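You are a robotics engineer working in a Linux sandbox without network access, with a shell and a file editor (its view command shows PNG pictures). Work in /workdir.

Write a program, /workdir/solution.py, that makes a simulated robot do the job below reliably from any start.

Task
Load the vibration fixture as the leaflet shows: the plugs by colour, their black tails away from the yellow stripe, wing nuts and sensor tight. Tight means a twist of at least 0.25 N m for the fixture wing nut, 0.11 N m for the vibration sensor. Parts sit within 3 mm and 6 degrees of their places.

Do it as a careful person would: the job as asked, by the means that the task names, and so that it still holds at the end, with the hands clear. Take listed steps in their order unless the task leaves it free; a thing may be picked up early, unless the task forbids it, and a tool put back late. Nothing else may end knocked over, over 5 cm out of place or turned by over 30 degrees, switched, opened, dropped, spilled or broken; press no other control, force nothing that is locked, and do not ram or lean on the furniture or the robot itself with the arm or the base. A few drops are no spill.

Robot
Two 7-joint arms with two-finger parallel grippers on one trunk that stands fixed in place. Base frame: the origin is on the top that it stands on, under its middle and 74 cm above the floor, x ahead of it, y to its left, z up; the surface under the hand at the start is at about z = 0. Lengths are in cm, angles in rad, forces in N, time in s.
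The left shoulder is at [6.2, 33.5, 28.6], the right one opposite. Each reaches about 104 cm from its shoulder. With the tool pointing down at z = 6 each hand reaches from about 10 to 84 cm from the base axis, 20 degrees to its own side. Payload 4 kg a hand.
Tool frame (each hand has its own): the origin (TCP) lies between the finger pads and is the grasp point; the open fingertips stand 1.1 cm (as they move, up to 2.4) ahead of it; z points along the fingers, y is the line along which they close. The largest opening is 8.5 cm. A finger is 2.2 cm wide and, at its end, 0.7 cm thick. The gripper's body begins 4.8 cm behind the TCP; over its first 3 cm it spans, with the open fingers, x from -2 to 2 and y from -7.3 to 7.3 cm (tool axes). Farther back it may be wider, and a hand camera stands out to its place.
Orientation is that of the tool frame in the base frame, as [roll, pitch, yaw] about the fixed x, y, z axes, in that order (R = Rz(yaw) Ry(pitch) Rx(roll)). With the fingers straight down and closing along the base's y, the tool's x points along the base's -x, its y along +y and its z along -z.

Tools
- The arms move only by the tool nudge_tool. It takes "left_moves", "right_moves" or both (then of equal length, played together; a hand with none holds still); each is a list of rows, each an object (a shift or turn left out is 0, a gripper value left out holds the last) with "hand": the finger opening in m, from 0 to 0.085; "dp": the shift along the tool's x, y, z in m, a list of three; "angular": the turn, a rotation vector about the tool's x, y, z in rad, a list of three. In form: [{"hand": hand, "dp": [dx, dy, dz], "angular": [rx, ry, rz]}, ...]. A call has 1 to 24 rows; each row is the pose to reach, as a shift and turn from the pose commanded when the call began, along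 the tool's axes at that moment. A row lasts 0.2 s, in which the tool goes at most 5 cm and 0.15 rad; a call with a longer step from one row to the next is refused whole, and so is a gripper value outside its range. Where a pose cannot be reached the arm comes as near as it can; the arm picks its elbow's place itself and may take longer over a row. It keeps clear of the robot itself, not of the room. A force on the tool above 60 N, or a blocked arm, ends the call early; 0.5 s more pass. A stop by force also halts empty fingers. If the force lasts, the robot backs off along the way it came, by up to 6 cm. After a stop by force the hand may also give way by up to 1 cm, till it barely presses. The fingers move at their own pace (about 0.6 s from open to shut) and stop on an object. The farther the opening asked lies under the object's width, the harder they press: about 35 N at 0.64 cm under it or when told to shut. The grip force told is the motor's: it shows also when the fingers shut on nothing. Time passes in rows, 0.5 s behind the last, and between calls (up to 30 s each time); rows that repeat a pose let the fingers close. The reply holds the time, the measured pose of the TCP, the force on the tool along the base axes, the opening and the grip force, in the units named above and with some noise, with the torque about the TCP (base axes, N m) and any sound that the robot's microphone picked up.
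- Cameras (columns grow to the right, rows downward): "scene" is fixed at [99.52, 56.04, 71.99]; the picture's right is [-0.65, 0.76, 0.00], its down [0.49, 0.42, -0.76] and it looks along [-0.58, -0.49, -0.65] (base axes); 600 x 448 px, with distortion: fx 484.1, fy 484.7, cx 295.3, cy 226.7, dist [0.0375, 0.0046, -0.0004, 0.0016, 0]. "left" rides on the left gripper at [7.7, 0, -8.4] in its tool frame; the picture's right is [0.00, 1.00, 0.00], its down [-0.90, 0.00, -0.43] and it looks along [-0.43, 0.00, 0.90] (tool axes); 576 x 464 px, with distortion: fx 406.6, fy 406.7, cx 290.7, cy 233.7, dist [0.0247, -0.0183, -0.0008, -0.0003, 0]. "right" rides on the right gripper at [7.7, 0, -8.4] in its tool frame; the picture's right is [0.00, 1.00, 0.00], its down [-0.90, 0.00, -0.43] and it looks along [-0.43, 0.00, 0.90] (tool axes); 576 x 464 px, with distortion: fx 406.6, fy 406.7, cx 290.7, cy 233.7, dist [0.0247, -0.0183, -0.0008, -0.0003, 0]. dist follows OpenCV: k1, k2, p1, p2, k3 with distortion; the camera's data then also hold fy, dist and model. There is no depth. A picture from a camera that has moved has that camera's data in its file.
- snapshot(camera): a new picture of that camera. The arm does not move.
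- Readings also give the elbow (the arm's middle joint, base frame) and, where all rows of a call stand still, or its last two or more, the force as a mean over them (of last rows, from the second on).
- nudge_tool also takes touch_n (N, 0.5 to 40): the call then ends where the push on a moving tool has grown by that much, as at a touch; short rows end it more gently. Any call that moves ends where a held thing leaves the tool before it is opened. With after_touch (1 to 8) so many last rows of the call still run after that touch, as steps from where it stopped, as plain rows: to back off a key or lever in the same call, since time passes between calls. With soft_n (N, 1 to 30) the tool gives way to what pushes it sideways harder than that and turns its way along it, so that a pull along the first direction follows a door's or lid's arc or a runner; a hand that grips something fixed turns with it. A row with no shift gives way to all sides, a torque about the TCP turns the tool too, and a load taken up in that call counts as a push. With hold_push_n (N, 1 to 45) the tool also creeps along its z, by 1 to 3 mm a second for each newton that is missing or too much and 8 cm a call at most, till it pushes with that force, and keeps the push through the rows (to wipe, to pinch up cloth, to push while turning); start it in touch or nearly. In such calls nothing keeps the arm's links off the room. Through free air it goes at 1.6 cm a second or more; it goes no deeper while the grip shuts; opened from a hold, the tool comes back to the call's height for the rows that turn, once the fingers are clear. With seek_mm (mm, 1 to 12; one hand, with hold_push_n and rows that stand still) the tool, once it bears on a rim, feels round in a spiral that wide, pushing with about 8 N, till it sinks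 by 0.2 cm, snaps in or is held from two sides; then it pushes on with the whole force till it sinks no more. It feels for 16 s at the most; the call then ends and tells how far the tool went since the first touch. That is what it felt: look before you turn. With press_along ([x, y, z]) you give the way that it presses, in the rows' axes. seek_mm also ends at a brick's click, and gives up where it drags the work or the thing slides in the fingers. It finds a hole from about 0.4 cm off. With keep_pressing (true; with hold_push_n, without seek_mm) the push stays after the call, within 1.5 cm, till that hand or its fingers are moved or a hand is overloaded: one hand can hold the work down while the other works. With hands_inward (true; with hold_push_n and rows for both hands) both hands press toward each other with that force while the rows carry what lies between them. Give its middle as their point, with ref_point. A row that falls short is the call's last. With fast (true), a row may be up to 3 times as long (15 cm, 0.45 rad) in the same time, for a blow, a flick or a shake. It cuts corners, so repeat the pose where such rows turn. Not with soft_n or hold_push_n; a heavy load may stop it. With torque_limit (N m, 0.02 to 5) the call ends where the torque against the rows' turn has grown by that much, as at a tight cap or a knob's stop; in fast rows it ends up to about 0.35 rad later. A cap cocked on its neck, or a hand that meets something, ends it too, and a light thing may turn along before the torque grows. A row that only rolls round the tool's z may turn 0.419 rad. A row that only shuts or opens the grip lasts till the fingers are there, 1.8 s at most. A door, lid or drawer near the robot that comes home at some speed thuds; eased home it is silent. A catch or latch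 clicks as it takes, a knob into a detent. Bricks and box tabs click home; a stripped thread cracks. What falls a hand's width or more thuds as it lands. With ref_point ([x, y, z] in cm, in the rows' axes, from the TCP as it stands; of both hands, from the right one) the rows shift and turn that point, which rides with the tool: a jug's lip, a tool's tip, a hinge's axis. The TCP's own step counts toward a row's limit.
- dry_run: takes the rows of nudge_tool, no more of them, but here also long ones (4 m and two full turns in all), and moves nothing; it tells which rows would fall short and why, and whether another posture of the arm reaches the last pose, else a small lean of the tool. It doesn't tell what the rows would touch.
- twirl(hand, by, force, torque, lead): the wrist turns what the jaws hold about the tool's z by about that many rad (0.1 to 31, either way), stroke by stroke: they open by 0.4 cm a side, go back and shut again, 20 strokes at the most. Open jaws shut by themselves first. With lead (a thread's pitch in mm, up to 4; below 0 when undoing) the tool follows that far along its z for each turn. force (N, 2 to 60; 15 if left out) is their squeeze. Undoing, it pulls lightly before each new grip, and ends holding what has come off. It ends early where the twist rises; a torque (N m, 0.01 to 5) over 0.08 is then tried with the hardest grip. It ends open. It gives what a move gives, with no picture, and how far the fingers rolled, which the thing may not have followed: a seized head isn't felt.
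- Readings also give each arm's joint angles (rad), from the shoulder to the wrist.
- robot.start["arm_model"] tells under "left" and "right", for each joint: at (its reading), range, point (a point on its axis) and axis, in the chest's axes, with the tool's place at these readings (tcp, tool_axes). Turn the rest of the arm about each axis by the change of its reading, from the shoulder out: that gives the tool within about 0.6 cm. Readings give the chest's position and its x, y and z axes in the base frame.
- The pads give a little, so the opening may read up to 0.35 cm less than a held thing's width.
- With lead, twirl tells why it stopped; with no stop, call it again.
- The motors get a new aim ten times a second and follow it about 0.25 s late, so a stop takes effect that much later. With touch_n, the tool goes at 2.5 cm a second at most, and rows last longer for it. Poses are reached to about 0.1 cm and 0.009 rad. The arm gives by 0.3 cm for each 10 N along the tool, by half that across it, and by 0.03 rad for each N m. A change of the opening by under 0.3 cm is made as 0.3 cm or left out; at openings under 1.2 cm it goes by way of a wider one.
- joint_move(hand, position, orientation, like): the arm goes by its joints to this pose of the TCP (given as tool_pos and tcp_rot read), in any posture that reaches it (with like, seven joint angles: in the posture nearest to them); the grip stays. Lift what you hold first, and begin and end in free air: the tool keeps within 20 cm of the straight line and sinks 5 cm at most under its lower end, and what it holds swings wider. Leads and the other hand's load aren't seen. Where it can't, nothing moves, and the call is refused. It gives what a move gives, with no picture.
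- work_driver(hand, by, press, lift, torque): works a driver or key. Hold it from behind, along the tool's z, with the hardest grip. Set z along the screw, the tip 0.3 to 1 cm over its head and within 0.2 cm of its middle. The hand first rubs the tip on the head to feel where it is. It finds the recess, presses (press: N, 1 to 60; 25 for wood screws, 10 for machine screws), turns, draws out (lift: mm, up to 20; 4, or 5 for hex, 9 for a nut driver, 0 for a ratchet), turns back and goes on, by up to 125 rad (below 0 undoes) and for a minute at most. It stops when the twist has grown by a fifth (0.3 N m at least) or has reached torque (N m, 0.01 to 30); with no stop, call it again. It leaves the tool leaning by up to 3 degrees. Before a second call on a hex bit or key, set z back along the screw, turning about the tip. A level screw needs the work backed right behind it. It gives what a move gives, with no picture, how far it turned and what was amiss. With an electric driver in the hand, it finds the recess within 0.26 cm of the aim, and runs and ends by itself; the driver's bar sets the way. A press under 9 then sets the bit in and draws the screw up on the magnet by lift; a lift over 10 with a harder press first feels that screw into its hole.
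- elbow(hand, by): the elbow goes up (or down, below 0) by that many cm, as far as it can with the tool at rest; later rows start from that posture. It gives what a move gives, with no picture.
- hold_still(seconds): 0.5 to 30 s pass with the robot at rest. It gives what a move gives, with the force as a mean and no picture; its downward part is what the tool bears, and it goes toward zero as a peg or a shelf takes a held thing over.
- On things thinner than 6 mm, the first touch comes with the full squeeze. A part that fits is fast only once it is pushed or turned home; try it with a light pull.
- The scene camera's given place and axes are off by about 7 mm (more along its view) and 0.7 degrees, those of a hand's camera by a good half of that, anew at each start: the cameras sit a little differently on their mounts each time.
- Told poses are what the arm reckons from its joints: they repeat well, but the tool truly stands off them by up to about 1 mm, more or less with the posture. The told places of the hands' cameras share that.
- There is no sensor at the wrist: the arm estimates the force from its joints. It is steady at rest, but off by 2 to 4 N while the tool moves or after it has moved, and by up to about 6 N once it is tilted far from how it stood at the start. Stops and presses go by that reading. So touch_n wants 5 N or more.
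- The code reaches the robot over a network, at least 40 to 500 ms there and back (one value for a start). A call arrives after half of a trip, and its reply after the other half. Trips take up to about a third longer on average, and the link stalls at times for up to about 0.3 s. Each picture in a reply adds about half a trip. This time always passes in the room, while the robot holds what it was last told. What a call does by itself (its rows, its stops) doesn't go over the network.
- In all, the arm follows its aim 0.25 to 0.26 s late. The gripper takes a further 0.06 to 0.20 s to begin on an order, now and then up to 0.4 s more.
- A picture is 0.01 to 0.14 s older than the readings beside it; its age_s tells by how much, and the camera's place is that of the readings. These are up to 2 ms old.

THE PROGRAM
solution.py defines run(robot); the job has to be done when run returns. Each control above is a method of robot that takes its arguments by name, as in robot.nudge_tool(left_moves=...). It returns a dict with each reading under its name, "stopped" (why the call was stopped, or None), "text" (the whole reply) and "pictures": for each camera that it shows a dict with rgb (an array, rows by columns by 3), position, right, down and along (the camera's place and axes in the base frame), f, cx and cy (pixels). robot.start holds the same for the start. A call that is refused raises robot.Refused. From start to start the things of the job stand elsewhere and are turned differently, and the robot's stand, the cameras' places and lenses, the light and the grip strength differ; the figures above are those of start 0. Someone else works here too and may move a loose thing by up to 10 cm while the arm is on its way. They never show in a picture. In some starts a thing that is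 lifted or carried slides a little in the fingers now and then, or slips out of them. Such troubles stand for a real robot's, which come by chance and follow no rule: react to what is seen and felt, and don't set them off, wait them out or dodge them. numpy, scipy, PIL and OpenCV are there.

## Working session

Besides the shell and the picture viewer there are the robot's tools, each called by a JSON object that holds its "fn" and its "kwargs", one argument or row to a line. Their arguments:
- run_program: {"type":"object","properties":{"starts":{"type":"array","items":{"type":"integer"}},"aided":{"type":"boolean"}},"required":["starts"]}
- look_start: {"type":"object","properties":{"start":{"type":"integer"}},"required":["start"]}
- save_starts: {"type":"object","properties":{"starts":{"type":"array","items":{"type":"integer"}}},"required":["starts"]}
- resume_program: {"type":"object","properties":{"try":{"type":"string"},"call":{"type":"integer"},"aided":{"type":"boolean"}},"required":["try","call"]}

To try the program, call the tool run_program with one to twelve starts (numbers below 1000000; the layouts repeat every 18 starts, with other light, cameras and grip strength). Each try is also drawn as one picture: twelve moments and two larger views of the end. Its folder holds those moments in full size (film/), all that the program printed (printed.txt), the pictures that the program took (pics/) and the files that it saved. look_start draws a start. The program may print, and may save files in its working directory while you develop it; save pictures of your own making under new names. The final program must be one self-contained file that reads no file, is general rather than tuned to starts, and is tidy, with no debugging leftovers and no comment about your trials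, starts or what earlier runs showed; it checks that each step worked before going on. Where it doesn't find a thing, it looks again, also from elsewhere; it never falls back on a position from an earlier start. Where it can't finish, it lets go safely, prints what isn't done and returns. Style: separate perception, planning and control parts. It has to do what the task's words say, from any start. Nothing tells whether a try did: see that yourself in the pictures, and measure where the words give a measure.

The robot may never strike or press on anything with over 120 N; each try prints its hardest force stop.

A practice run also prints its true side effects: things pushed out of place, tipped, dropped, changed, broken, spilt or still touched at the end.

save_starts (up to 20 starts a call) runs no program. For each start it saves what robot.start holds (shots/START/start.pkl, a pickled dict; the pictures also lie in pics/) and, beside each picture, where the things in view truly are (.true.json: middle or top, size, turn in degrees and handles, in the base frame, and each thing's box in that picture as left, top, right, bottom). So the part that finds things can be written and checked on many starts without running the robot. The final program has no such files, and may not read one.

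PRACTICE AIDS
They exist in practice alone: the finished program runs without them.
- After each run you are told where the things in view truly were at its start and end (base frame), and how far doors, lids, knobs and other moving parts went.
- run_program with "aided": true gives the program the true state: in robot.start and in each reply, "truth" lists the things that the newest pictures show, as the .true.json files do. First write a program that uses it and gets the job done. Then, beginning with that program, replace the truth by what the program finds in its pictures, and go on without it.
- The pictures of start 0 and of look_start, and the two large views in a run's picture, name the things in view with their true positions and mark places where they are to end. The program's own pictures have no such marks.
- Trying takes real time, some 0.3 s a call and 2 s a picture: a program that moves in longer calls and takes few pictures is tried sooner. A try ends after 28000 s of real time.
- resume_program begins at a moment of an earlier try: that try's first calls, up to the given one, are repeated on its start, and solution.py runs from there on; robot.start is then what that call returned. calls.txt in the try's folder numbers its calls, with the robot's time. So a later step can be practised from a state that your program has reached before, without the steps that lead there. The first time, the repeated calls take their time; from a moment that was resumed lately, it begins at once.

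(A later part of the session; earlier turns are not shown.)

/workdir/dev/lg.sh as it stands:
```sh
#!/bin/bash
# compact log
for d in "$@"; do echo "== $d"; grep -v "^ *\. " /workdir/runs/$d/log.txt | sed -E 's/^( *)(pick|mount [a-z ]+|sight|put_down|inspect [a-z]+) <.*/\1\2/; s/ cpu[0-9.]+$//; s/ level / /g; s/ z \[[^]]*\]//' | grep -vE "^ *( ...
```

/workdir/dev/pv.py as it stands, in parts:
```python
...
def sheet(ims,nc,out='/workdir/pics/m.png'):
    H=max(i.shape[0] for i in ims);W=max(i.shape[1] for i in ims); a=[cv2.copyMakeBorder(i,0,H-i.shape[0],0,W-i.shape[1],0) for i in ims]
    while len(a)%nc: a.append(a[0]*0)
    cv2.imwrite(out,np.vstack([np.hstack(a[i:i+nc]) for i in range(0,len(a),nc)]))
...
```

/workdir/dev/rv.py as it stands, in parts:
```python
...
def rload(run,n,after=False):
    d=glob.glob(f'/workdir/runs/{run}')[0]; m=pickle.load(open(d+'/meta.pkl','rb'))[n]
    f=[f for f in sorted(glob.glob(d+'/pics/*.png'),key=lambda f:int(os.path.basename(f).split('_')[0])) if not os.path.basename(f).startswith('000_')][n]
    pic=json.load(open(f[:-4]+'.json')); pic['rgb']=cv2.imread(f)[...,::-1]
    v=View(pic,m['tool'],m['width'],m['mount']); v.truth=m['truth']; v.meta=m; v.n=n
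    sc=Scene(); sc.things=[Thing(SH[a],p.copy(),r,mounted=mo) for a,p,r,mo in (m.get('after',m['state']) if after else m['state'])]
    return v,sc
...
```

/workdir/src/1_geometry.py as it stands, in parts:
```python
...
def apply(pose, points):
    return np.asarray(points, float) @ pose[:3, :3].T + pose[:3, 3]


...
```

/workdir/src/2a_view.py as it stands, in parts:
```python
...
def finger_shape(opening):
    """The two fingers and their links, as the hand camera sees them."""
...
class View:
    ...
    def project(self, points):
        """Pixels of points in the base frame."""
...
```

```bash
cd /workdir; for r in 027_start1 027_start5; do echo == $r; tail -n 22 runs/$r/log.txt | cut -c1-220; done; ls runs/027_start2; tail -n1 runs/027_start*/log.txt
```

```text
== 027_start1
  . 30.9 nudge l 5 h8.5  [28.49, 24.27, 40.62] w 8.5 F [-0.7, 0.1, 0.4] Mz 0.03 q [-0.1, -0.0, 0.1]  e [0.0, 0.03, 0.07] [-0.0, -5.0, 4.0]
  . 31.7 nudge l 1  [28.5, 24.26, 40.62] w 8.5 F [-0.4, 0.0, 0.5] Mz 0.07 q [-0.1, -0.0, 0.1]  e [0.01, -0.0, 0.01] [3.0, 1.0, 0.0]
  . 35.0 nudge l 12 h8.5  [16.74, 5.2, 39.09] w 8.5 F [2.0, 0.6, 0.4] Mz -0.15 q [-0.3, -0.3, 0.4]  e [-0.1, 0.08, -0.01] [3.0, -0.0, -3.0]
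  . 35.8 nudge l 1  [16.8, 5.18, 39.13] w 8.5 F [2.3, 0.6, 0.3] Mz -0.17 q [-0.3, -0.3, 0.4]  e [0.04, -0.0, 0.04] [3.0, 3.0, -1.0]
  . 40.0 nudge l 13 h8.5  [46.59, 23.34, 40.45] w 8.5 F [1.0, 2.3, -0.8] Mz 0.02 q [0.1, -0.2, 0.2]  e [-0.04, -0.12, -0.1] [3.0, 3.0, -2.0]
  . 44.0 nudge l 13 h8.5  [30.09, 54.95, 42.01] w 8.5 F [0.2, 0.3, 0.8] Mz 0.05 q [0.4, -0.0, 0.0]  e [0.09, -0.05, 0.01] [-1.0, 4.0, 3.0]
  . 47.5 nudge r 11 h8.5  [28.68, -14.84, 40.55] w 8.5 F [1.0, 0.1, -0.8] Mz -0.03 q [-0.5, -0.1, 0.1]  e [0.05, -0.04, 0.04] [0.0, -1.0, -3.0]
  . 49.1 nudge r 1  [28.68, -14.84, 40.55] w 8.5 F [0.9, 0.2, -0.7] Mz -0.05 q [-0.5, -0.1, 0.1]  e [0.01, -0.01, 0.01] [0.0, -1.0, -1.0]
  . 53.5 nudge r 18 h8.5  [26.7, -50.6, 39.12] w 8.5 F [2.5, -0.1, -1.0] Mz -0.09 q [0.4, -0.3, 1.3]  e [-0.03, 0.03, 0.02] [2.0, -5.0, -2.0]
  . 54.3 nudge r 1  [26.75, -50.6, 39.11] w 8.5 F [2.4, -0.2, -1.0] Mz -0.08 q [0.4, -0.3, 1.2]  e [0.04, 0.01, -0.01] [0.0, 2.0, 1.0]
  . 57.9 nudge r 13 h8.5  [38.66, -28.42, 38.99] w 8.5 F [1.4, -2.0, -0.9] Mz 0.03 q [-0.3, -0.2, 0.2]  e [-0.05, 0.08, -0.11] [-10.0, 2.0, -2.0]
  . 58.7 nudge r 1  [38.7, -28.47, 39.0] w 8.5 F [1.4, -2.1, -0.9] Mz 0.03 q [-0.3, -0.2, 0.2]  e [0.03, -0.03, -0.01] [-2.0, 1.0, -1.0]
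  . 62.0 nudge r 9 h8.5  [62.95, -7.37, 39.15] w 8.5 F [1.1, -0.4, -0.9] Mz -0.2 q [-0.6, 0.4, -0.2]  e [-0.02, 0.02, 0.05] [3.0, 1.0, -0.0]
  . 63.6 nudge r 1  [62.94, -7.38, 39.15] w 8.5 F [1.1, -0.4, -0.9] Mz -0.18 q [-0.6, 0.4, -0.2]  e [-0.01, -0.01, 0.01] [2.0, 1.0, -0.0]
  take_stock [v0,v1,v2,v3,v4,v5,v6,v7,v8] -> None  cpu70.8
=> survey ..
calibrate right
  . 97.1 nudge r 14 h8.5  [51.32, 19.35, 17.11] w 8.5 F [0.9, -0.1, 0.0] Mz -0.16 q [-0.7, 0.6, 0.9]  e [-0.11, -0.08, 0.11] [3.0, 5.0, 4.0]
  . 98.0 nudge r 1  [51.26, 19.41, 17.0] w 8.5 F [0.7, -0.3, 0.4] Mz -0.15 q [-0.7, 0.6, 0.9]  e [-0.08, 0.04, -0.09] [2.0, 3.0, -0.0]
  !! Trouble the right camera could not be calibrated on the fixture base
. 103.2 nudge r 21 h8.5  [29.97, -54.94, 41.84] w 8.5 F [0.1, 0.7, 0.0] Mz 0.01 q [-0.0, 0.0, 0.0]  e [-0.03, 0.06, -0.16] [1.0, -1.0, -3.0]
END sim 103.2 real 266 cpu 72 undone ['lower saddle', 'lower blue plug', 'lower orange plug', 'lower grey plug', 'upper saddle', 'upper grey plug', 'upper blue plug', 'upper orange plug', 'clamp bar', 'left wing nut', 'r
== 027_start5
  . 28.8 nudge l 6 h8.5  [39.26, 9.85, 39.07] w 8.52 F [2.8, 3.0, -0.4] Mz -0.13 q [-0.3, -0.1, 0.1]  e [-0.03, -0.08, -0.03] [0.0, 1.0, -3.0]
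  . 29.7 nudge l 1  [39.26, 9.88, 39.08] w 8.52 F [2.4, 2.8, -0.5] Mz -0.12 q [-0.3, -0.1, 0.1]  e [-0.01, 0.01, 0.0] [2.0, -1.0, -1.0]
  . 31.6 nudge l 5 h8.5  [28.44, 24.14, 40.6] w 8.52 F [3.5, -0.1, -1.1] Mz -0.15 q [-0.1, -0.1, 0.1]  e [-0.0, 0.01, 0.05] [-3.0, -2.0, -1.0]
  . 32.5 nudge l 1  [28.47, 24.16, 40.61] w 8.52 F [2.8, -0.4, -1.0] Mz -0.15 q [-0.1, -0.1, 0.1]  e [0.03, 0.02, 0.02] [1.0, -0.0, 2.0]
  . 35.9 nudge l 12 h8.5  [16.78, 5.2, 39.11] w 8.52 F [1.3, 2.4, 0.6] Mz -0.16 q [-0.4, -0.3, 0.4]  e [-0.04, 0.08, 0.01] [2.0, 2.0, 0.0]
  . 36.7 nudge l 1  [16.83, 5.19, 39.11] w 8.52 F [1.5, 2.2, 0.5] Mz -0.16 q [-0.4, -0.3, 0.4]  e [0.04, 0.01, 0.0] [0.0, 4.0, -0.0]
  . 40.4 nudge l 13 h8.5  [46.43, 23.73, 40.56] w 8.52 F [0.6, 2.3, 0.3] Mz 0.12 q [0.0, -0.2, 0.2]  e [-0.01, 0.03, 0.01] [-3.0, -1.0, 1.0]
  . 43.9 nudge l 13 h8.5  [30.07, 54.98, 42.11] w 8.52 F [0.7, 2.7, 1.1] Mz -0.08 q [0.4, -0.0, 0.0]  e [0.07, -0.02, 0.11] [5.0, 0.0, 0.0]
  . 47.5 nudge r 11 h8.5  [28.66, -14.9, 40.48] w 8.52 F [0.2, 1.1, 0.7] Mz -0.01 q [-0.5, -0.1, 0.2]  e [0.02, -0.08, -0.03] [3.0, 2.0, 0.0]
  . 49.1 nudge r 1  [28.6, -14.82, 40.51] w 8.52 F [-0.3, 0.9, 0.4] Mz -0.03 q [-0.5, -0.1, 0.2]  e [-0.06, 0.06, 0.02] [2.0, 1.0, 0.0]
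  . 53.7 nudge r 18 h8.5  [26.7, -50.53, 39.19] w 8.52 F [1.4, 0.9, 2.6] Mz 0.12 q [0.4, -0.3, 1.3]  e [-0.03, 0.11, 0.09] [2.0, -7.0, 1.0]
  . 54.5 nudge r 1  [26.73, -50.54, 39.19] w 8.52 F [1.3, 1.3, 2.7] Mz 0.12 q [0.4, -0.3, 1.3]  e [0.02, 0.01, 0.02] [-2.0, 1.0, 2.0]
  . 58.3 nudge r 13 h8.5  [38.69, -28.55, 39.04] w 8.52 F [0.3, -0.3, 1.4] Mz 0.0 q [-0.3, -0.2, 0.3]  e [-0.02, -0.05, -0.06] [-4.0, 2.0, 3.0]
  . 59.1 nudge r 1  [38.74, -28.59, 39.04] w 8.52 F [0.5, -0.2, 1.2] Mz 0.0 q [-0.3, -0.2, 0.3]  e [0.05, -0.05, -0.01] [1.0, 4.0, 3.0]
  . 62.6 nudge r 9 h8.5  [63.06, -7.41, 39.12] w 8.52 F [-0.1, 0.2, -1.2] Mz 0.01 q [-0.6, 0.4, -0.2]  e [0.09, -0.02, 0.02] [4.0, -0.0, -6.0]
  . 64.2 nudge r 1  [63.06, -7.42, 39.01] w 8.52 F [-0.7, -0.2, -0.5] Mz 0.02 q [-0.6, 0.4, -0.2]  e [0.02, -0.01, -0.11] [0.0, -1.0, -4.0]
  take_stock [v0,v1,v2,v3,v4,v5,v6,v7,v8] -> None  cpu70.7
=> survey ..
calibrate right
  !! Trouble the right camera could not be calibrated on the fixture base
. 98.4 nudge r 15 h8.5  [29.96, -55.05, 42.13] w 8.52 F [1.5, 1.4, 1.8] Mz 0.06 q [-0.1, 0.0, 0.0]  e [-0.04, -0.05, 0.13] [-2.0, -2.0, -1.0]
END sim 98.4 real 261 cpu 72 undone ['lower saddle', 'lower blue plug', 'lower orange plug', 'lower grey plug', 'upper saddle', 'upper grey plug', 'upper blue plug', 'upper orange plug', 'clamp bar', 'left wing nut', 'ri
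calls.txt
film
film.png
log.txt
meta.pkl
pics
printed.txt
solution.py
==> runs/027_start1/log.txt <==
END sim 103.2 real 266 cpu 72 undone ['lower saddle', 'lower blue plug', 'lower orange plug', 'lower grey plug', 'upper saddle', 'upper grey plug', 'upper blue plug', 'upper orange plug', 'clamp bar', 'left wing nut', 'right wing nut', 'vibration sensor']

==> runs/027_start13/log.txt <==
END sim 1376.8 real 1655 cpu 156 undone ['vibration sensor']

==> runs/027_start15/log.txt <==
END sim 980.8 real 1349 cpu 112 undone []

==> runs/027_start2/log.txt <==
END sim 1162.9 real 1561 cpu 125 undone []

==> runs/027_start5/log.txt <==
END sim 98.4 real 261 cpu 72 undone ['lower saddle', 'lower blue plug', 'lower orange plug', 'lower grey plug', 'upper saddle', 'upper grey plug', 'upper blue plug', 'upper orange plug', 'clamp bar', 'left wing nut', 'right wing nut', 'vibration sensor']

==> runs/027_start7/log.txt <==
END sim 1219.1 real 1565 cpu 136 undone []
```

```bash
cd /workdir && dev/lg.sh 027_start13 | tail -n 150 | cut -c1-200
```

```text
next_transfer [right wing nut] -> [right wing nut,<T left <wing nut upright [37.5, -1.08, 1.01] yaw 46.6 t0 s0.61/0.58> grip [0.0, 3.14, 0.0, 0.0, 1.69] to [58.4, 20.5, 9.8] seat st3.1 c2.1>] 
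mount right wing nut
    track_held v70 <wing nut upright [58.29, 20.47, 14.35] yaw -136.5 t0 s0.61/0.14> -> False  d[0.04, -0.01, 0.01] r[-0.0, -0.1, -0.3] sup0.14 TRUE [58.2, 20.4, 14.4] yaw 54.0 tilt 1
    !! Trouble the wing nut is not seen in the fingers
  !! Trouble the wing nut is not seen in the fingers
put_back <T left <wing nut upright [58.29, 20.47, 14.35] yaw -136.5 t0 s0.61/0.14> grip [0.0, 3.14, 0.0, 0.0, 1.69] to [58.4, 20.5, 9.8] seat st3.1 c2.1> <wing nut upright [37.5, -1.08, 1.01] yaw 46.6
  put_down
=> put_back True
next_transfer [right wing nut] -> [right wing nut,<T left <wing nut upright [37.5, -1.08, 1.01] yaw 46.6 t0 s0.61/0.14> grip [0.0, 0.0, 0.0, 0.0, 1.69] to [58.4, 20.5, 9.8] seat st3.1 c2.4>] 
  recognise [v71,v72] <wing nut upright [37.67, -1.1, 1.01] yaw 57.1 t0 s0.64/0.72> -> True  d[0.1, -0.13, 0.0] r[0.0, 0.0, 10.5] sup0.72 TRUE [37.5, -1.0, 1.0] yaw -123.0 tilt 0
next_transfer [right wing nut] -> [right wing nut,<T left <wing nut upright [37.67, -1.1, 1.01] yaw 57.1 t0 s0.64/0.72> grip [0.0, 0.0, 0.0, 0.0, 1.69] to [58.4, 20.5, 9.8] seat st3.1 c2.0>] 
mount right wing nut
    track_held v73 <wing nut upright [58.38, 20.43, 14.33] yaw 46.5 t0 s0.64/0.37> -> True  d[-0.01, -0.04, 0.0] r[0.0, -0.0, 2.2] sup0.37 TRUE [58.3, 20.4, 14.4] yaw -135.0 tilt 1
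    track_fixture v73 -> True  d[0.03, 0.13, 0.0] r[0.0, 0.0, 0.1] sup0.52 TRUE [49.7, 18.5, 5.7] yaw 14.0 tilt 0
  start_on left [58.36, 20.66, 9.82]
  => start_on True
  screw_down left [58.36, 20.66, 9.82] 3.14
    proves_tight left 
    => proves_tight True
  => screw_down True
  track_fixture v74 -> True  d[-0.02, 0.01, 0.0] r[0.0, 0.0, -0.1] sup0.78 TRUE [49.7, 18.5, 5.7] yaw 14.0 tilt 0
  track_turn v74 <wing nut upright [58.34, 20.66, 10.83] yaw -175.0 t0 s0.64/0.75> -> None  d[0.0, 0.0, 0.0] r[0.0, 0.0, 141.0] sup0.75 TRUE [58.2, 20.7, 10.9] yaw -175.0 tilt 0
=> mount True
next_transfer [vibration sensor] -> [vibration sensor,<T left <sensor [48.89, -10.59, 0.92] yaw 169.2 t0 s0.92/0.94> grip [0.01, 0.0, -0.79, 0.0, 1.74] to [49.0, -5.0, 0.0] upright st0.0 c3.1>] 
  recognise [v75] <sensor [48.91, -10.52, 0.92] yaw 172.1 t0 s0.88/0.77> -> True  d[-0.14, -0.0, -0.0] r[-0.0, 2.9, -0.1] sup0.77 TRUE [48.7, -10.5, 0.9] yaw 171.0 tilt 92
next_transfer [vibration sensor] -> [vibration sensor,<T left <sensor [48.91, -10.52, 0.92] yaw 172.1 t0 s0.88/0.77> grip [0.01, 0.0, -0.79, 0.0, 1.74] to [49.0, -5.0, 0.0] upright st0.0 c3.1>] 
put_down
next_transfer [vibration sensor] -> [vibration sensor,<T left <sensor upright [49.0, -5.0, 1.56] yaw -30.0 t0 s0.88/0.77> grip [0.0, 0.0, 0.0, 0.0, 1.9] to [49.8, 18.5, 9.8] seat st3.1 c2.4>] 
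  recognise [v76] <sensor upright [48.91, -5.09, 1.56] yaw 147.7 t0 s0.83/0.78> -> True  d[-0.03, -0.12, 0.0] r[0.0, 0.0, 177.7] sup0.78 TRUE [48.8, -5.0, 1.6] yaw 60.0 tilt 0
next_transfer [vibration sensor] -> [vibration sensor,<T left <sensor upright [48.91, -5.09, 1.56] yaw 147.7 t0 s0.83/0.78> grip [0.0, 3.14, 0.0, 0.0, 1.9] to [49.8, 18.5, 9.8] seat st3.1 c1.5>] 
mount vibration sensor
    track_held v77 <sensor upright [49.79, 18.53, 14.91] yaw -135.7 t0 s0.83/0.17> -> False  d[0.03, 0.02, -0.0] r[-0.0, -0.1, -0.0] sup0.17 TRUE [49.7, 18.5, 14.8] yaw 134.0 tilt 0
    !! Trouble the sensor is not seen in the fingers
  !! Trouble the sensor is not seen in the fingers
put_back <T left <sensor upright [49.79, 18.53, 14.91] yaw -135.7 t0 s0.83/0.17> grip [0.0, 3.14, 0.0, 0.0, 1.9] to [49.8, 18.5, 9.8] seat st3.1 c1.5> <sensor upright [48.91, -5.09, 1.56] yaw 147.7 t0
  put_down
=> put_back True
next_transfer [vibration sensor] -> [vibration sensor,<T left <sensor upright [48.91, -5.09, 1.56] yaw 147.7 t0 s0.83/0.17> grip [0.0, 1.05, 0.0, 0.0, 1.9] to [49.8, 18.5, 9.8] seat st3.1 c2.4>] 
  recognise [v78] <sensor upright [48.82, -5.01, 1.56] yaw -150.5 t0 s0.83/0.77> -> True  d[0.12, -0.02, 0.0] r[0.0, 0.0, 61.8] sup0.77 TRUE [48.8, -5.1, 1.6] yaw 58.0 tilt 0
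next_transfer [vibration sensor] -> [vibration sensor,<T left <sensor upright [48.82, -5.01, 1.56] yaw -150.5 t0 s0.83/0.77> grip [0.0, 0.0, 0.0, 0.0, 1.9] to [49.8, 18.5, 9.8] seat st3.1 c1.4>] 
mount vibration sensor
    track_held v79 <sensor upright [49.79, 18.54, 14.88] yaw 44.4 t0 s0.83/0.23> -> False  d[-0.04, -0.01, 0.02] r[-0.0, -0.1, 0.0] sup0.23 TRUE [49.7, 18.5, 15.0] yaw -106.0 tilt 1
    !! Trouble the sensor is not seen in the fingers
  !! Trouble the sensor is not seen in the fingers
put_back <T left <sensor upright [49.79, 18.54, 14.88] yaw 44.4 t0 s0.83/0.23> grip [0.0, 0.0, 0.0, 0.0, 1.9] to [49.8, 18.5, 9.8] seat st3.1 c1.4> <sensor upright [48.82, -5.01, 1.56] yaw -150.5 t0 s
  put_down
=> put_back True
next_transfer [vibration sensor] -> [vibration sensor,<T left <sensor upright [48.82, -5.01, 1.56] yaw -150.5 t0 s0.83/0.23> grip [0.0, 1.05, 0.0, 0.0, 1.9] to [49.8, 18.5, 9.8] seat st3.1 c2.4>] 
  recognise [v80] <sensor upright [48.77, -5.0, 1.56] yaw -150.3 t0 s0.85/0.82> -> True  d[0.04, -0.03, 0.0] r[0.0, 0.0, 0.1] sup0.82 TRUE [48.8, -5.0, 1.6] yaw 59.0 tilt 0
next_transfer [vibration sensor] -> [vibration sensor,<T left <sensor upright [48.77, -5.0, 1.56] yaw -150.3 t0 s0.85/0.82> grip [0.0, 1.05, 0.0, 0.0, 1.9] to [49.8, 18.5, 9.8] seat st3.1 c1.4>] 
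mount vibration sensor
    track_held v81 <sensor upright [49.82, 18.46, 14.9] yaw 14.2 t0 s0.85/0.34> -> False  d[-0.02, -0.09, 0.03] r[-0.0, 0.0, -0.0] sup0.34 TRUE [49.8, 18.4, 15.0] yaw -136.0 tilt 1
    !! Trouble the sensor is not seen in the fingers
  !! Trouble the sensor is not seen in the fingers
put_back <T left <sensor upright [49.82, 18.46, 14.9] yaw 14.2 t0 s0.85/0.34> grip [0.0, 1.05, 0.0, 0.0, 1.9] to [49.8, 18.5, 9.8] seat st3.1 c1.4> <sensor upright [48.77, -5.0, 1.56] yaw -150.3 t0 s0
  put_down
    !! Slipped the sensor slipped out of the fingers
  let_go left
=> put_back False
search left <sensor upright [49.25, 3.73, 3.35] yaw -89.2 t0 s0.85/0.34> [[49.83, 18.53, 9.82]]
  relocate [v82,v83,v84] <sensor upright [49.47, 6.23, 1.56] yaw 46.4 t0 s0.80/0.75> [49.25, 3.73, 3.35] [[49.83, 18.53, 9.82]] -> True  d[-2.49, 0.25, -1.79] r[-0.3, 0.0, 135.6] sup0.75 TRUE [49.4, 6
next_transfer [vibration sensor] -> [vibration sensor,<T left <sensor upright [49.47, 6.23, 1.56] yaw 46.4 t0 s0.80/0.75> grip [0.0, 3.14, 0.0, 0.0, 1.9] to [49.8, 18.5, 9.8] seat st3.1 c2.4>] 
  recognise [v85] <sensor upright [49.46, 6.36, 1.56] yaw -77.1 t0 s0.82/0.74> -> True  d[0.08, 0.09, 0.0] r[-0.0, -0.0, -123.5] sup0.74 TRUE [49.4, 6.3, 1.6] yaw 133.0 tilt 0
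next_transfer [vibration sensor] -> [vibration sensor,<T left <sensor upright [49.46, 6.36, 1.56] yaw -77.1 t0 s0.82/0.74> grip [0.0, 5.24, 0.0, 0.0, 1.9] to [49.8, 18.5, 9.8] seat st3.1 c1.5>] 
mount vibration sensor
    track_held v86 <sensor upright [49.79, 18.5, 14.93] yaw 104.4 t0 s0.82/0.15> -> False  d[-0.04, 0.04, 0.01] r[0.1, 0.0, 0.0] sup0.15 TRUE [49.7, 18.4, 14.8] yaw -45.0 tilt 0
    !! Trouble the sensor is not seen in the fingers
  !! Trouble the sensor is not seen in the fingers
put_back <T left <sensor upright [49.79, 18.5, 14.93] yaw 104.4 t0 s0.82/0.15> grip [0.0, 5.24, 0.0, 0.0, 1.9] to [49.8, 18.5, 9.8] seat st3.1 c1.5> <sensor upright [49.46, 6.36, 1.56] yaw -77.1 t0 s0
  put_down
=> put_back True
next_transfer [vibration sensor] -> [vibration sensor,<T left <sensor upright [49.46, 6.36, 1.56] yaw -77.1 t0 s0.82/0.15> grip [0.0, 0.0, 0.0, 0.0, 1.9] to [49.8, 18.5, 9.8] seat st3.1 c2.4>] 
  recognise [v87] <sensor upright [49.43, 6.29, 1.56] yaw 162.9 t0 s0.84/0.80> -> True  d[0.06, -0.04, 0.0] r[-0.0, -0.0, -120.0] sup0.80 TRUE [49.4, 6.3, 1.6] yaw 133.0 tilt 0
next_transfer [vibration sensor] -> [vibration sensor,<T left <sensor upright [49.43, 6.29, 1.56] yaw 162.9 t0 s0.84/0.80> grip [0.0, 2.09, 0.0, 0.0, 1.9] to [49.8, 18.5, 9.8] seat st3.1 c1.4>] 
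mount vibration sensor
    track_held v88 <sensor upright [49.78, 18.46, 14.9] yaw -75.4 t0 s0.84/0.14> -> False  d[0.04, -0.06, 0.02] r[0.0, 0.0, -0.0] sup0.14 TRUE [49.7, 18.4, 15.0] yaw -105.0 tilt 0
    !! Trouble the sensor is not seen in the fingers
  !! Trouble the sensor is not seen in the fingers
put_back <T left <sensor upright [49.78, 18.46, 14.9] yaw -75.4 t0 s0.84/0.14> grip [0.0, 2.09, 0.0, 0.0, 1.9] to [49.8, 18.5, 9.8] seat st3.1 c1.4> <sensor upright [49.43, 6.29, 1.56] yaw 162.9 t0 s0
  put_down
=> put_back True
next_transfer [vibration sensor] -> [vibration sensor,<T left <sensor upright [49.43, 6.29, 1.56] yaw 162.9 t0 s0.84/0.14> grip [0.0, 1.05, 0.0, 0.0, 1.9] to [49.8, 18.5, 9.8] seat st3.1 c2.4>] 
  recognise [v89] <sensor upright [49.33, 6.5, 1.56] yaw -16.3 t0 s0.83/0.72> -> True  d[0.16, -0.17, 0.0] r[-0.0, -0.0, -179.2] sup0.72 TRUE [49.3, 6.4, 1.6] yaw 133.0 tilt 0
next_transfer [vibration sensor] -> [vibration sensor,<T left <sensor upright [49.33, 6.5, 1.56] yaw -16.3 t0 s0.83/0.72> grip [0.0, 4.19, 0.0, 0.0, 1.9] to [49.8, 18.5, 9.8] seat st3.1 c1.4>] 
mount vibration sensor
    track_held v90 <sensor upright [49.73, 18.44, 14.94] yaw 164.3 t0 s0.83/0.19> -> False  d[0.02, 0.1, 0.02] r[0.1, -0.1, -0.0] sup0.19 TRUE [49.7, 18.4, 15.0] yaw -46.0 tilt 0
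    !! Trouble the sensor is not seen in the fingers
  !! Trouble the sensor is not seen in the fingers
put_back <T left <sensor upright [49.73, 18.44, 14.94] yaw 164.3 t0 s0.83/0.19> grip [0.0, 4.19, 0.0, 0.0, 1.9] to [49.8, 18.5, 9.8] seat st3.1 c1.4> <sensor upright [49.33, 6.5, 1.56] yaw -16.3 t0 s0
  put_down
=> put_back True
next_transfer [vibration sensor] -> [vibration sensor,<T left <sensor upright [49.33, 6.5, 1.56] yaw -16.3 t0 s0.83/0.19> grip [0.0, 0.0, 0.0, 0.0, 1.9] to [49.8, 18.5, 9.8] seat st3.1 c2.4>] 
  recognise [v91] <sensor upright [49.3, 6.36, 1.56] yaw 43.1 t0 s0.81/0.71> -> True  d[0.01, -0.14, 0.0] r[0.0, 0.0, 59.4] sup0.71 TRUE [49.2, 6.4, 1.6] yaw 134.0 tilt 0
next_transfer [vibration sensor] -> [vibration sensor,<T left <sensor upright [49.3, 6.36, 1.56] yaw 43.1 t0 s0.81/0.71> grip [0.0, 5.24, 0.0, 0.0, 1.9] to [49.8, 18.5, 9.8] seat st3.1 c1.4>] 
mount vibration sensor
    track_held v92 <sensor upright [49.83, 18.49, 14.86] yaw 104.4 t0 s0.81/0.25> -> False  d[-0.04, 0.05, 0.0] r[0.3, 0.2, -0.0] sup0.25 TRUE [49.8, 18.5, 15.0] yaw -165.0 tilt 1
    !! Trouble the sensor is not seen in the fingers
  !! Trouble the sensor is not seen in the fingers
put_back <T left <sensor upright [49.83, 18.49, 14.86] yaw 104.4 t0 s0.81/0.25> grip [0.0, 5.24, 0.0, 0.0, 1.9] to [49.8, 18.5, 9.8] seat st3.1 c1.4> <sensor upright [49.3, 6.36, 1.56] yaw 43.1 t0 s0.
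  put_down
=> put_back True
next_transfer [vibration sensor] -> [vibration sensor,<T left <sensor upright [49.3, 6.36, 1.56] yaw 43.1 t0 s0.81/0.25> grip [0.0, 0.0, 0.0, 0.0, 1.9] to [49.8, 18.5, 9.8] seat st3.1 c2.4>] 
  recognise [v93] <sensor upright [49.34, 6.28, 1.56] yaw -73.9 t0 s0.82/0.76> -> True  d[-0.03, -0.08, 0.0] r[-0.0, -0.0, -117.0] sup0.76 TRUE [49.2, 6.3, 1.6] yaw 133.0 tilt 0
next_transfer [vibration sensor] -> [vibration sensor,<T left <sensor upright [49.34, 6.28, 1.56] yaw -73.9 t0 s0.82/0.76> grip [0.0, 2.09, 0.0, 0.0, 1.9] to [49.8, 18.5, 9.8] seat st3.1 c1.5>] 
mount vibration sensor
    !! Slipped the sensor slipped out of the fingers
  !! Slipped the sensor slipped out of the fingers
search left <sensor upright [49.59, 13.65, 13.15] yaw -74.8 t0 s0.82/0.76> [[49.83, 18.53, 9.82]]
  relocate [v94,v95,v96] <sensor [48.09, 6.23, 0.92] yaw -135.6 t0 s0.84/0.76> [49.59, 13.65, 13.15] [[49.83, 18.53, 9.82]] -> True  d[6.03, -2.01, -10.58] r[90.4, 23.4, 22.6] sup0.76 TRUE [48.0, 6.2,
next_transfer [vibration sensor] -> [vibration sensor,<T left <sensor [48.09, 6.23, 0.92] yaw -135.6 t0 s0.84/0.76> grip [0.01, 0.0, -0.79, 0.0, 1.74] to [57.0, 3.0, 0.0] upright st0.0 c3.2>] 
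  recognise [v97] <sensor [48.06, 6.29, 0.92] yaw -137.5 t0 s0.88/0.77> -> True  d[-0.02, -0.0, -0.01] r[0.0, -2.0, 0.1] sup0.77 TRUE [48.0, 6.2, 0.9] yaw 135.0 tilt 93
next_transfer [vibration sensor] -> [vibration sensor,<T left <sensor [48.06, 6.29, 0.92] yaw -137.5 t0 s0.88/0.77> grip [0.01, 0.0, -0.79, 0.0, 1.74] to [57.0, 3.0, 0.0] upright st0.0 c3.2>] 
put_down
next_transfer [vibration sensor] -> [vibration sensor,<T left <sensor upright [57.0, 3.0, 1.56] yaw -30.0 t0 s0.88/0.77> grip [0.0, 0.0, 0.0, 0.0, 1.9] to [49.8, 18.5, 9.8] seat st3.1 c2.4>] 
  recognise [v98] <sensor upright [56.86, 2.85, 1.56] yaw 148.4 t0 s0.81/0.78> -> True  d[-0.05, -0.2, 0.0] r[0.0, 0.0, 178.4] sup0.78 TRUE [56.8, 2.9, 1.6] yaw 121.0 tilt 0
next_transfer [vibration sensor] -> [vibration sensor,<T left <sensor upright [56.86, 2.85, 1.56] yaw 148.4 t0 s0.81/0.78> grip [0.0, 3.14, 0.0, 0.0, 1.9] to [49.8, 18.5, 9.8] seat st3.1 c1.4>] 
mount vibration sensor
    track_held v99 <sensor upright [49.75, 18.48, 15.01] yaw -135.7 t0 s0.81/0.26> -> False  d[0.08, 0.01, 0.03] r[0.1, 0.1, -0.0] sup0.26 TRUE [49.7, 18.5, 15.1] yaw -166.0 tilt 1
    !! Trouble the sensor is not seen in the fingers
  !! Trouble the sensor is not seen in the fingers
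put_back <T left <sensor upright [49.75, 18.48, 15.01] yaw -135.7 t0 s0.81/0.26> grip [0.0, 3.14, 0.0, 0.0, 1.9] to [49.8, 18.5, 9.8] seat st3.1 c1.4> <sensor upright [56.86, 2.85, 1.56] yaw 148.4 t0 
  put_down
=> put_back True
next_transfer [vibration sensor] -> [vibration sensor,<T left <sensor upright [56.86, 2.85, 1.56] yaw 148.4 t0 s0.81/0.26> grip [0.0, 1.05, 0.0, 0.0, 1.9] to [49.8, 18.5, 9.8] seat st3.1 c2.4>] 
  recognise [v100] <sensor upright [56.77, 2.84, 1.56] yaw -30.3 t0 s0.85/0.79> -> True  d[0.08, 0.05, 0.0] r[-0.0, -0.0, -178.7] sup0.79 TRUE [56.7, 2.8, 1.6] yaw 118.0 tilt 0
next_transfer [vibration sensor] -> [vibration sensor,<T left <sensor upright [56.77, 2.84, 1.56] yaw -30.3 t0 s0.85/0.79> grip [0.0, 4.19, 0.0, 0.0, 1.9] to [49.8, 18.5, 9.8] seat st3.1 c1.4>] 
mount vibration sensor
    !! Slipped the sensor slipped out of the fingers
  !! Slipped the sensor slipped out of the fingers
search left <sensor upright [55.52, 5.71, 6.38] yaw 4.9 t0 s0.85/0.79> [[49.83, 18.53, 9.82]]
  relocate [v101,v102,v103] <sensor [54.82, 6.59, 0.92] yaw 103.9 t0 s0.82/0.63> [55.52, 5.71, 6.38] [[49.83, 18.53, 9.82]] -> True  d[-0.38, -0.6, -3.82] r[9.9, -125.2, -120.1] sup0.63 TRUE [54.7, 6.
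next_transfer [vibration sensor] -> [vibration sensor,<T left <sensor [54.82, 6.59, 0.92] yaw 103.9 t0 s0.82/0.63> grip [0.59, 3.14, 0.0, 0.0, 1.74] to [53.8, -2.4, 1.0] st0.0 c15.2>] 
  recognise [v104] <sensor [54.72, 6.56, 0.92] yaw 105.4 t0 s0.92/0.90> -> True  d[0.06, -0.0, -0.0] r[-0.0, 1.4, -0.1] sup0.90 TRUE [54.7, 6.6, 0.9] yaw -74.0 tilt 92
next_transfer [vibration sensor] -> [vibration sensor,<T left <sensor [54.72, 6.56, 0.92] yaw 105.4 t0 s0.92/0.90> grip [0.59, 3.14, 0.0, 0.0, 1.74] to [53.8, -2.4, 1.0] st0.0 c14.2>] 
put_down
next_transfer [vibration sensor] -> [vibration sensor,<T right <sensor [53.0, -1.0, 0.92] yaw 120.0 t0 s0.92/0.90> grip [0.01, 3.14, 0.79, 0.0, 1.74] to [53.0, 3.0, 0.0] upright st0.0 c3.3>] 
  recognise [v105] <sensor [52.83, -1.05, 0.92] yaw 120.7 t0 s0.90/0.78> -> True  d[0.15, 0.0, 0.04] r[-0.0, 0.7, -0.0] sup0.78 TRUE [52.8, -1.0, 0.9] yaw -60.0 tilt 92
next_transfer [vibration sensor] -> [vibration sensor,<T right <sensor [52.83, -1.05, 0.92] yaw 120.7 t0 s0.90/0.78> grip [0.01, 3.14, 0.79, 0.0, 1.74] to [53.0, 3.0, 0.0] upright st0.0 c2.3>] 
put_down
next_transfer [vibration sensor] -> [vibration sensor,<T left <sensor upright [53.0, 3.0, 1.56] yaw -150.0 t0 s0.90/0.78> grip [0.0, 0.0, 0.0, 0.0, 1.9] to [49.8, 18.5, 9.8] seat st3.1 c2.4>] 
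  recognise [v106] <sensor upright [53.07, 3.02, 1.56] yaw 151.0 t0 s0.83/0.78> -> True  d[-0.07, 0.02, 0.0] r[0.0, 0.0, -59.0] sup0.78 TRUE [53.0, 2.9, 1.6] yaw 120.0 tilt 0
next_transfer [vibration sensor] -> [vibration sensor,<T left <sensor upright [53.07, 3.02, 1.56] yaw 151.0 t0 s0.83/0.78> grip [0.0, 1.05, 0.0, 0.0, 1.9] to [49.8, 18.5, 9.8] seat st3.1 c1.4>] 
mount vibration sensor
    track_held v107 <sensor upright [49.79, 18.47, 14.85] yaw 14.5 t0 s0.83/0.34> -> False  d[-0.03, -0.1, 0.03] r[-0.0, -0.0, -0.0] sup0.34 TRUE [49.7, 18.4, 14.9] yaw -16.0 tilt 0
    !! Trouble the sensor is not seen in the fingers
  !! Trouble the sensor is not seen in the fingers
put_back <T left <sensor upright [49.79, 18.47, 14.85] yaw 14.5 t0 s0.83/0.34> grip [0.0, 1.05, 0.0, 0.0, 1.9] to [49.8, 18.5, 9.8] seat st3.1 c1.4> <sensor upright [53.07, 3.02, 1.56] yaw 151.0 t0 s0
  put_down
=> put_back True
END sim 1376.8 real 1655 cpu 156 undone ['vibration sensor']
```

```bash
cd /workdir && grep -h "track_held" runs/027_start*/log.txt | grep -E "sensor|nut" | cut -c1-170 | head -40; grep -n "track_held.*sensor" runs/027_start{2,7,15}/log.txt | cut -c1-60; python dev/rv.py 3 3 b1,200 027_start13:70 027_start13:73 027_start13:77 027_start13:79 027_start13:81 027_start13:88
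```

```text
    track_held v60 <wing nut upright [41.08, 16.21, 14.28] yaw 48.5 t0 s0.67/0.29> -> True  d[-0.06, -0.03, 0.02] r[0.0, 0.1, 4.1] sup0.29 TRUE [41.0, 16.2, 14.4] yaw 44.
    track_held v70 <wing nut upright [58.29, 20.47, 14.35] yaw -136.5 t0 s0.61/0.14> -> False  d[0.04, -0.01, 0.01] r[-0.0, -0.1, -0.3] sup0.14 TRUE [58.2, 20.4, 14.4] ya
    track_held v73 <wing nut upright [58.38, 20.43, 14.33] yaw 46.5 t0 s0.64/0.37> -> True  d[-0.01, -0.04, 0.0] r[0.0, -0.0, 2.2] sup0.37 TRUE [58.3, 20.4, 14.4] yaw -13
    track_held v77 <sensor upright [49.79, 18.53, 14.91] yaw -135.7 t0 s0.83/0.17> -> False  d[0.03, 0.02, -0.0] r[-0.0, -0.1, -0.0] sup0.17 TRUE [49.7, 18.5, 14.8] yaw 1
    track_held v79 <sensor upright [49.79, 18.54, 14.88] yaw 44.4 t0 s0.83/0.23> -> False  d[-0.04, -0.01, 0.02] r[-0.0, -0.1, 0.0] sup0.23 TRUE [49.7, 18.5, 15.0] yaw -1
    track_held v81 <sensor upright [49.82, 18.46, 14.9] yaw 14.2 t0 s0.85/0.34> -> False  d[-0.02, -0.09, 0.03] r[-0.0, 0.0, -0.0] sup0.34 TRUE [49.8, 18.4, 15.0] yaw -13
    track_held v86 <sensor upright [49.79, 18.5, 14.93] yaw 104.4 t0 s0.82/0.15> -> False  d[-0.04, 0.04, 0.01] r[0.1, 0.0, 0.0] sup0.15 TRUE [49.7, 18.4, 14.8] yaw -45.0
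    track_held v88 <sensor upright [49.78, 18.46, 14.9] yaw -75.4 t0 s0.84/0.14> -> False  d[0.04, -0.06, 0.02] r[0.0, 0.0, -0.0] sup0.14 TRUE [49.7, 18.4, 15.0] yaw -105
    track_held v90 <sensor upright [49.73, 18.44, 14.94] yaw 164.3 t0 s0.83/0.19> -> False  d[0.02, 0.1, 0.02] r[0.1, -0.1, -0.0] sup0.19 TRUE [49.7, 18.4, 15.0] yaw -46.
    track_held v92 <sensor upright [49.83, 18.49, 14.86] yaw 104.4 t0 s0.81/0.25> -> False  d[-0.04, 0.05, 0.0] r[0.3, 0.2, -0.0] sup0.25 TRUE [49.8, 18.5, 15.0] yaw -165
    track_held v99 <sensor upright [49.75, 18.48, 15.01] yaw -135.7 t0 s0.81/0.26> -> False  d[0.08, 0.01, 0.03] r[0.1, 0.1, -0.0] sup0.26 TRUE [49.7, 18.5, 15.1] yaw -16
    track_held v107 <sensor upright [49.79, 18.47, 14.85] yaw 14.5 t0 s0.83/0.34> -> False  d[-0.03, -0.1, 0.03] r[-0.0, -0.0, -0.0] sup0.34 TRUE [49.7, 18.4, 14.9] yaw -
    track_held v54 <wing nut upright [13.17, 7.43, 14.4] yaw 152.2 t0 s0.65/0.57> -> True  d[-0.11, 0.03, 0.04] r[-0.0, 0.0, -0.4] sup0.57 TRUE [13.0, 7.5, 14.4] yaw -28.
    track_held v60 <wing nut upright [28.96, -0.74, 14.35] yaw -29.4 t0 s0.63/0.47> -> True  d[0.1, 0.0, 0.03] r[0.0, 0.0, -1.9] sup0.47 TRUE [28.8, -0.7, 14.3] yaw -28.0
    track_held v69 <sensor upright [21.01, 3.35, 14.96] yaw -27.8 t0 s0.85/0.54> -> True  d[0.03, 0.0, 0.01] r[0.3, -0.1, 0.0] sup0.54 TRUE [21.1, 3.4, 15.0] yaw 2.0 tilt
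    track_held v58 <wing nut upright [55.49, 16.6, 14.23] yaw 41.9 t0 s0.67/0.50> -> True  d[0.03, 0.0, -0.03] r[0.0, -0.0, -1.3] sup0.50 TRUE [55.5, 16.5, 14.3] yaw 43.0
    track_held v66 <wing nut upright [50.38, -0.05, 14.25] yaw -108.3 t0 s0.63/0.64> -> True  d[-0.08, 0.0, -0.04] r[0.0, 0.2, -1.7] sup0.64 TRUE [50.4, -0.2, 14.3] yaw -
    track_held v75 <sensor upright [52.76, 8.33, 14.85] yaw 103.5 t0 s0.84/0.43> -> True  d[-0.01, 0.04, -0.03] r[0.5, 0.3, 0.0] sup0.43 TRUE [52.8, 8.2, 14.9] yaw -107.0
    track_held v53 <wing nut upright [54.44, 2.65, 14.3] yaw 95.5 t0 s0.62/0.68> -> True  d[-0.01, -0.03, 0.02] r[-0.0, -0.0, 1.5] sup0.68 TRUE [54.4, 2.7, 14.3] yaw 94.0
    track_held v74 <wing nut upright [36.75, 1.43, 14.26] yaw -148.7 t0 s0.61/0.53> -> True  d[-0.0, -0.05, -0.01] r[-0.0, 0.0, -2.2] sup0.53 TRUE [36.9, 1.4, 14.3] yaw -
    track_held v83 <sensor upright [45.54, 2.11, 14.83] yaw 64.0 t0 s0.86/0.55> -> True  d[0.06, -0.0, -0.01] r[0.1, 0.0, -0.0] sup0.55 TRUE [45.5, 2.1, 14.8] yaw -146.0 
runs/027_start2/log.txt:783:    track_held v75 <sensor uprig
runs/027_start7/log.txt:806:    track_held v83 <sensor uprig
runs/027_start15/log.txt:719:    track_held v69 <sensor upri
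```

View /workdir/pics/m.png

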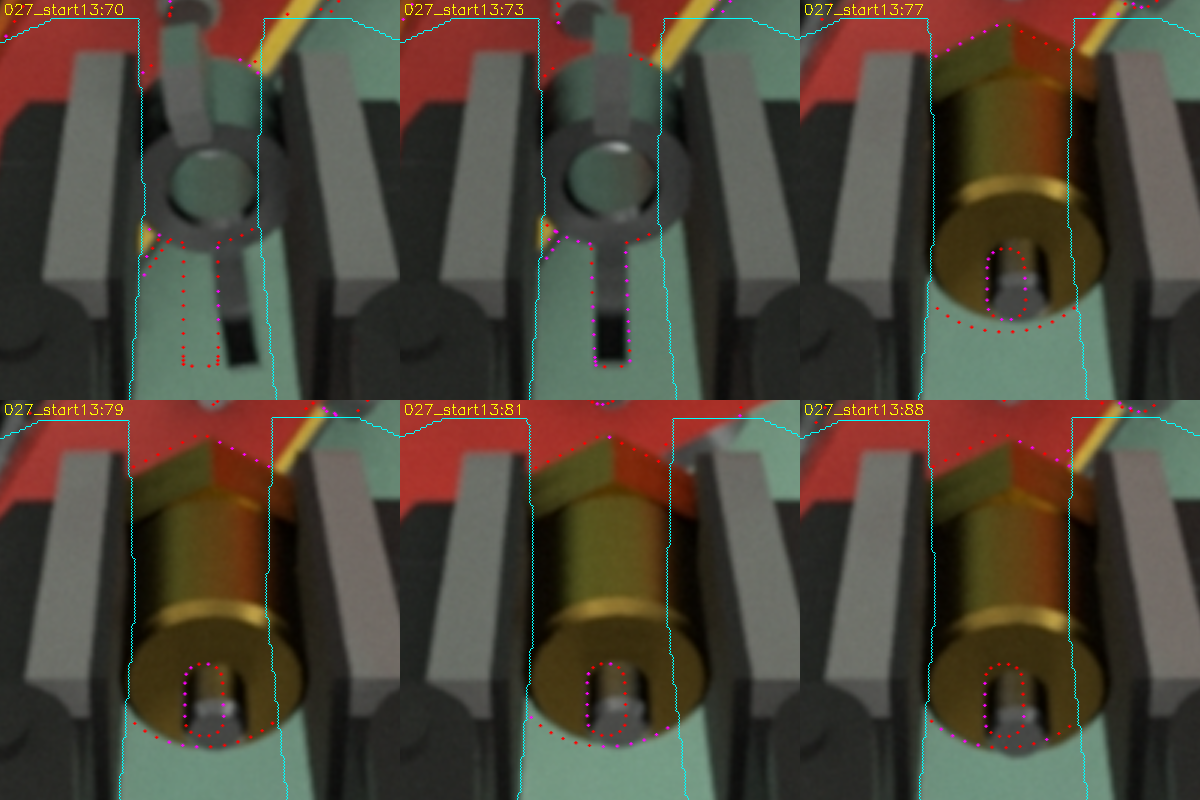

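```bash
cd /workdir && cat > /tmp/f.py <<'E'
exec(open('/workdir/dev/rv.py').read().split("if __name__")[0])
ims=[]
for run,n in (('027_start13',22),('027_start13',76),('027_start2',24),('027_start7',12)):
    v,sc=rload(run,n); print(v.opening)
    im=cv2.resize(v.rgb[...,::-1].astype(np.uint8),None,fx=1.5,fy=1.5,interpolation=cv2.INTER_CUBIC)
    for s in finger_shape(v.opening).solids[::2]:
        for a,b,_,_ in s.edges:
            p=(v.project(apply(v.tool,[a,b]))+.5)*1.5-.5
            cv2.line(im,tuple((p[0]*16).astype(int).tolist()),tuple((p[1]*16).astype(int).tolist()),(255,0,255),1,cv2.LINE_AA,4)
    ims.append(im[220:])
sheet(ims,2)
E
python /tmp/f.py
```

```text
5.84
3.36
2.96
8.51
```

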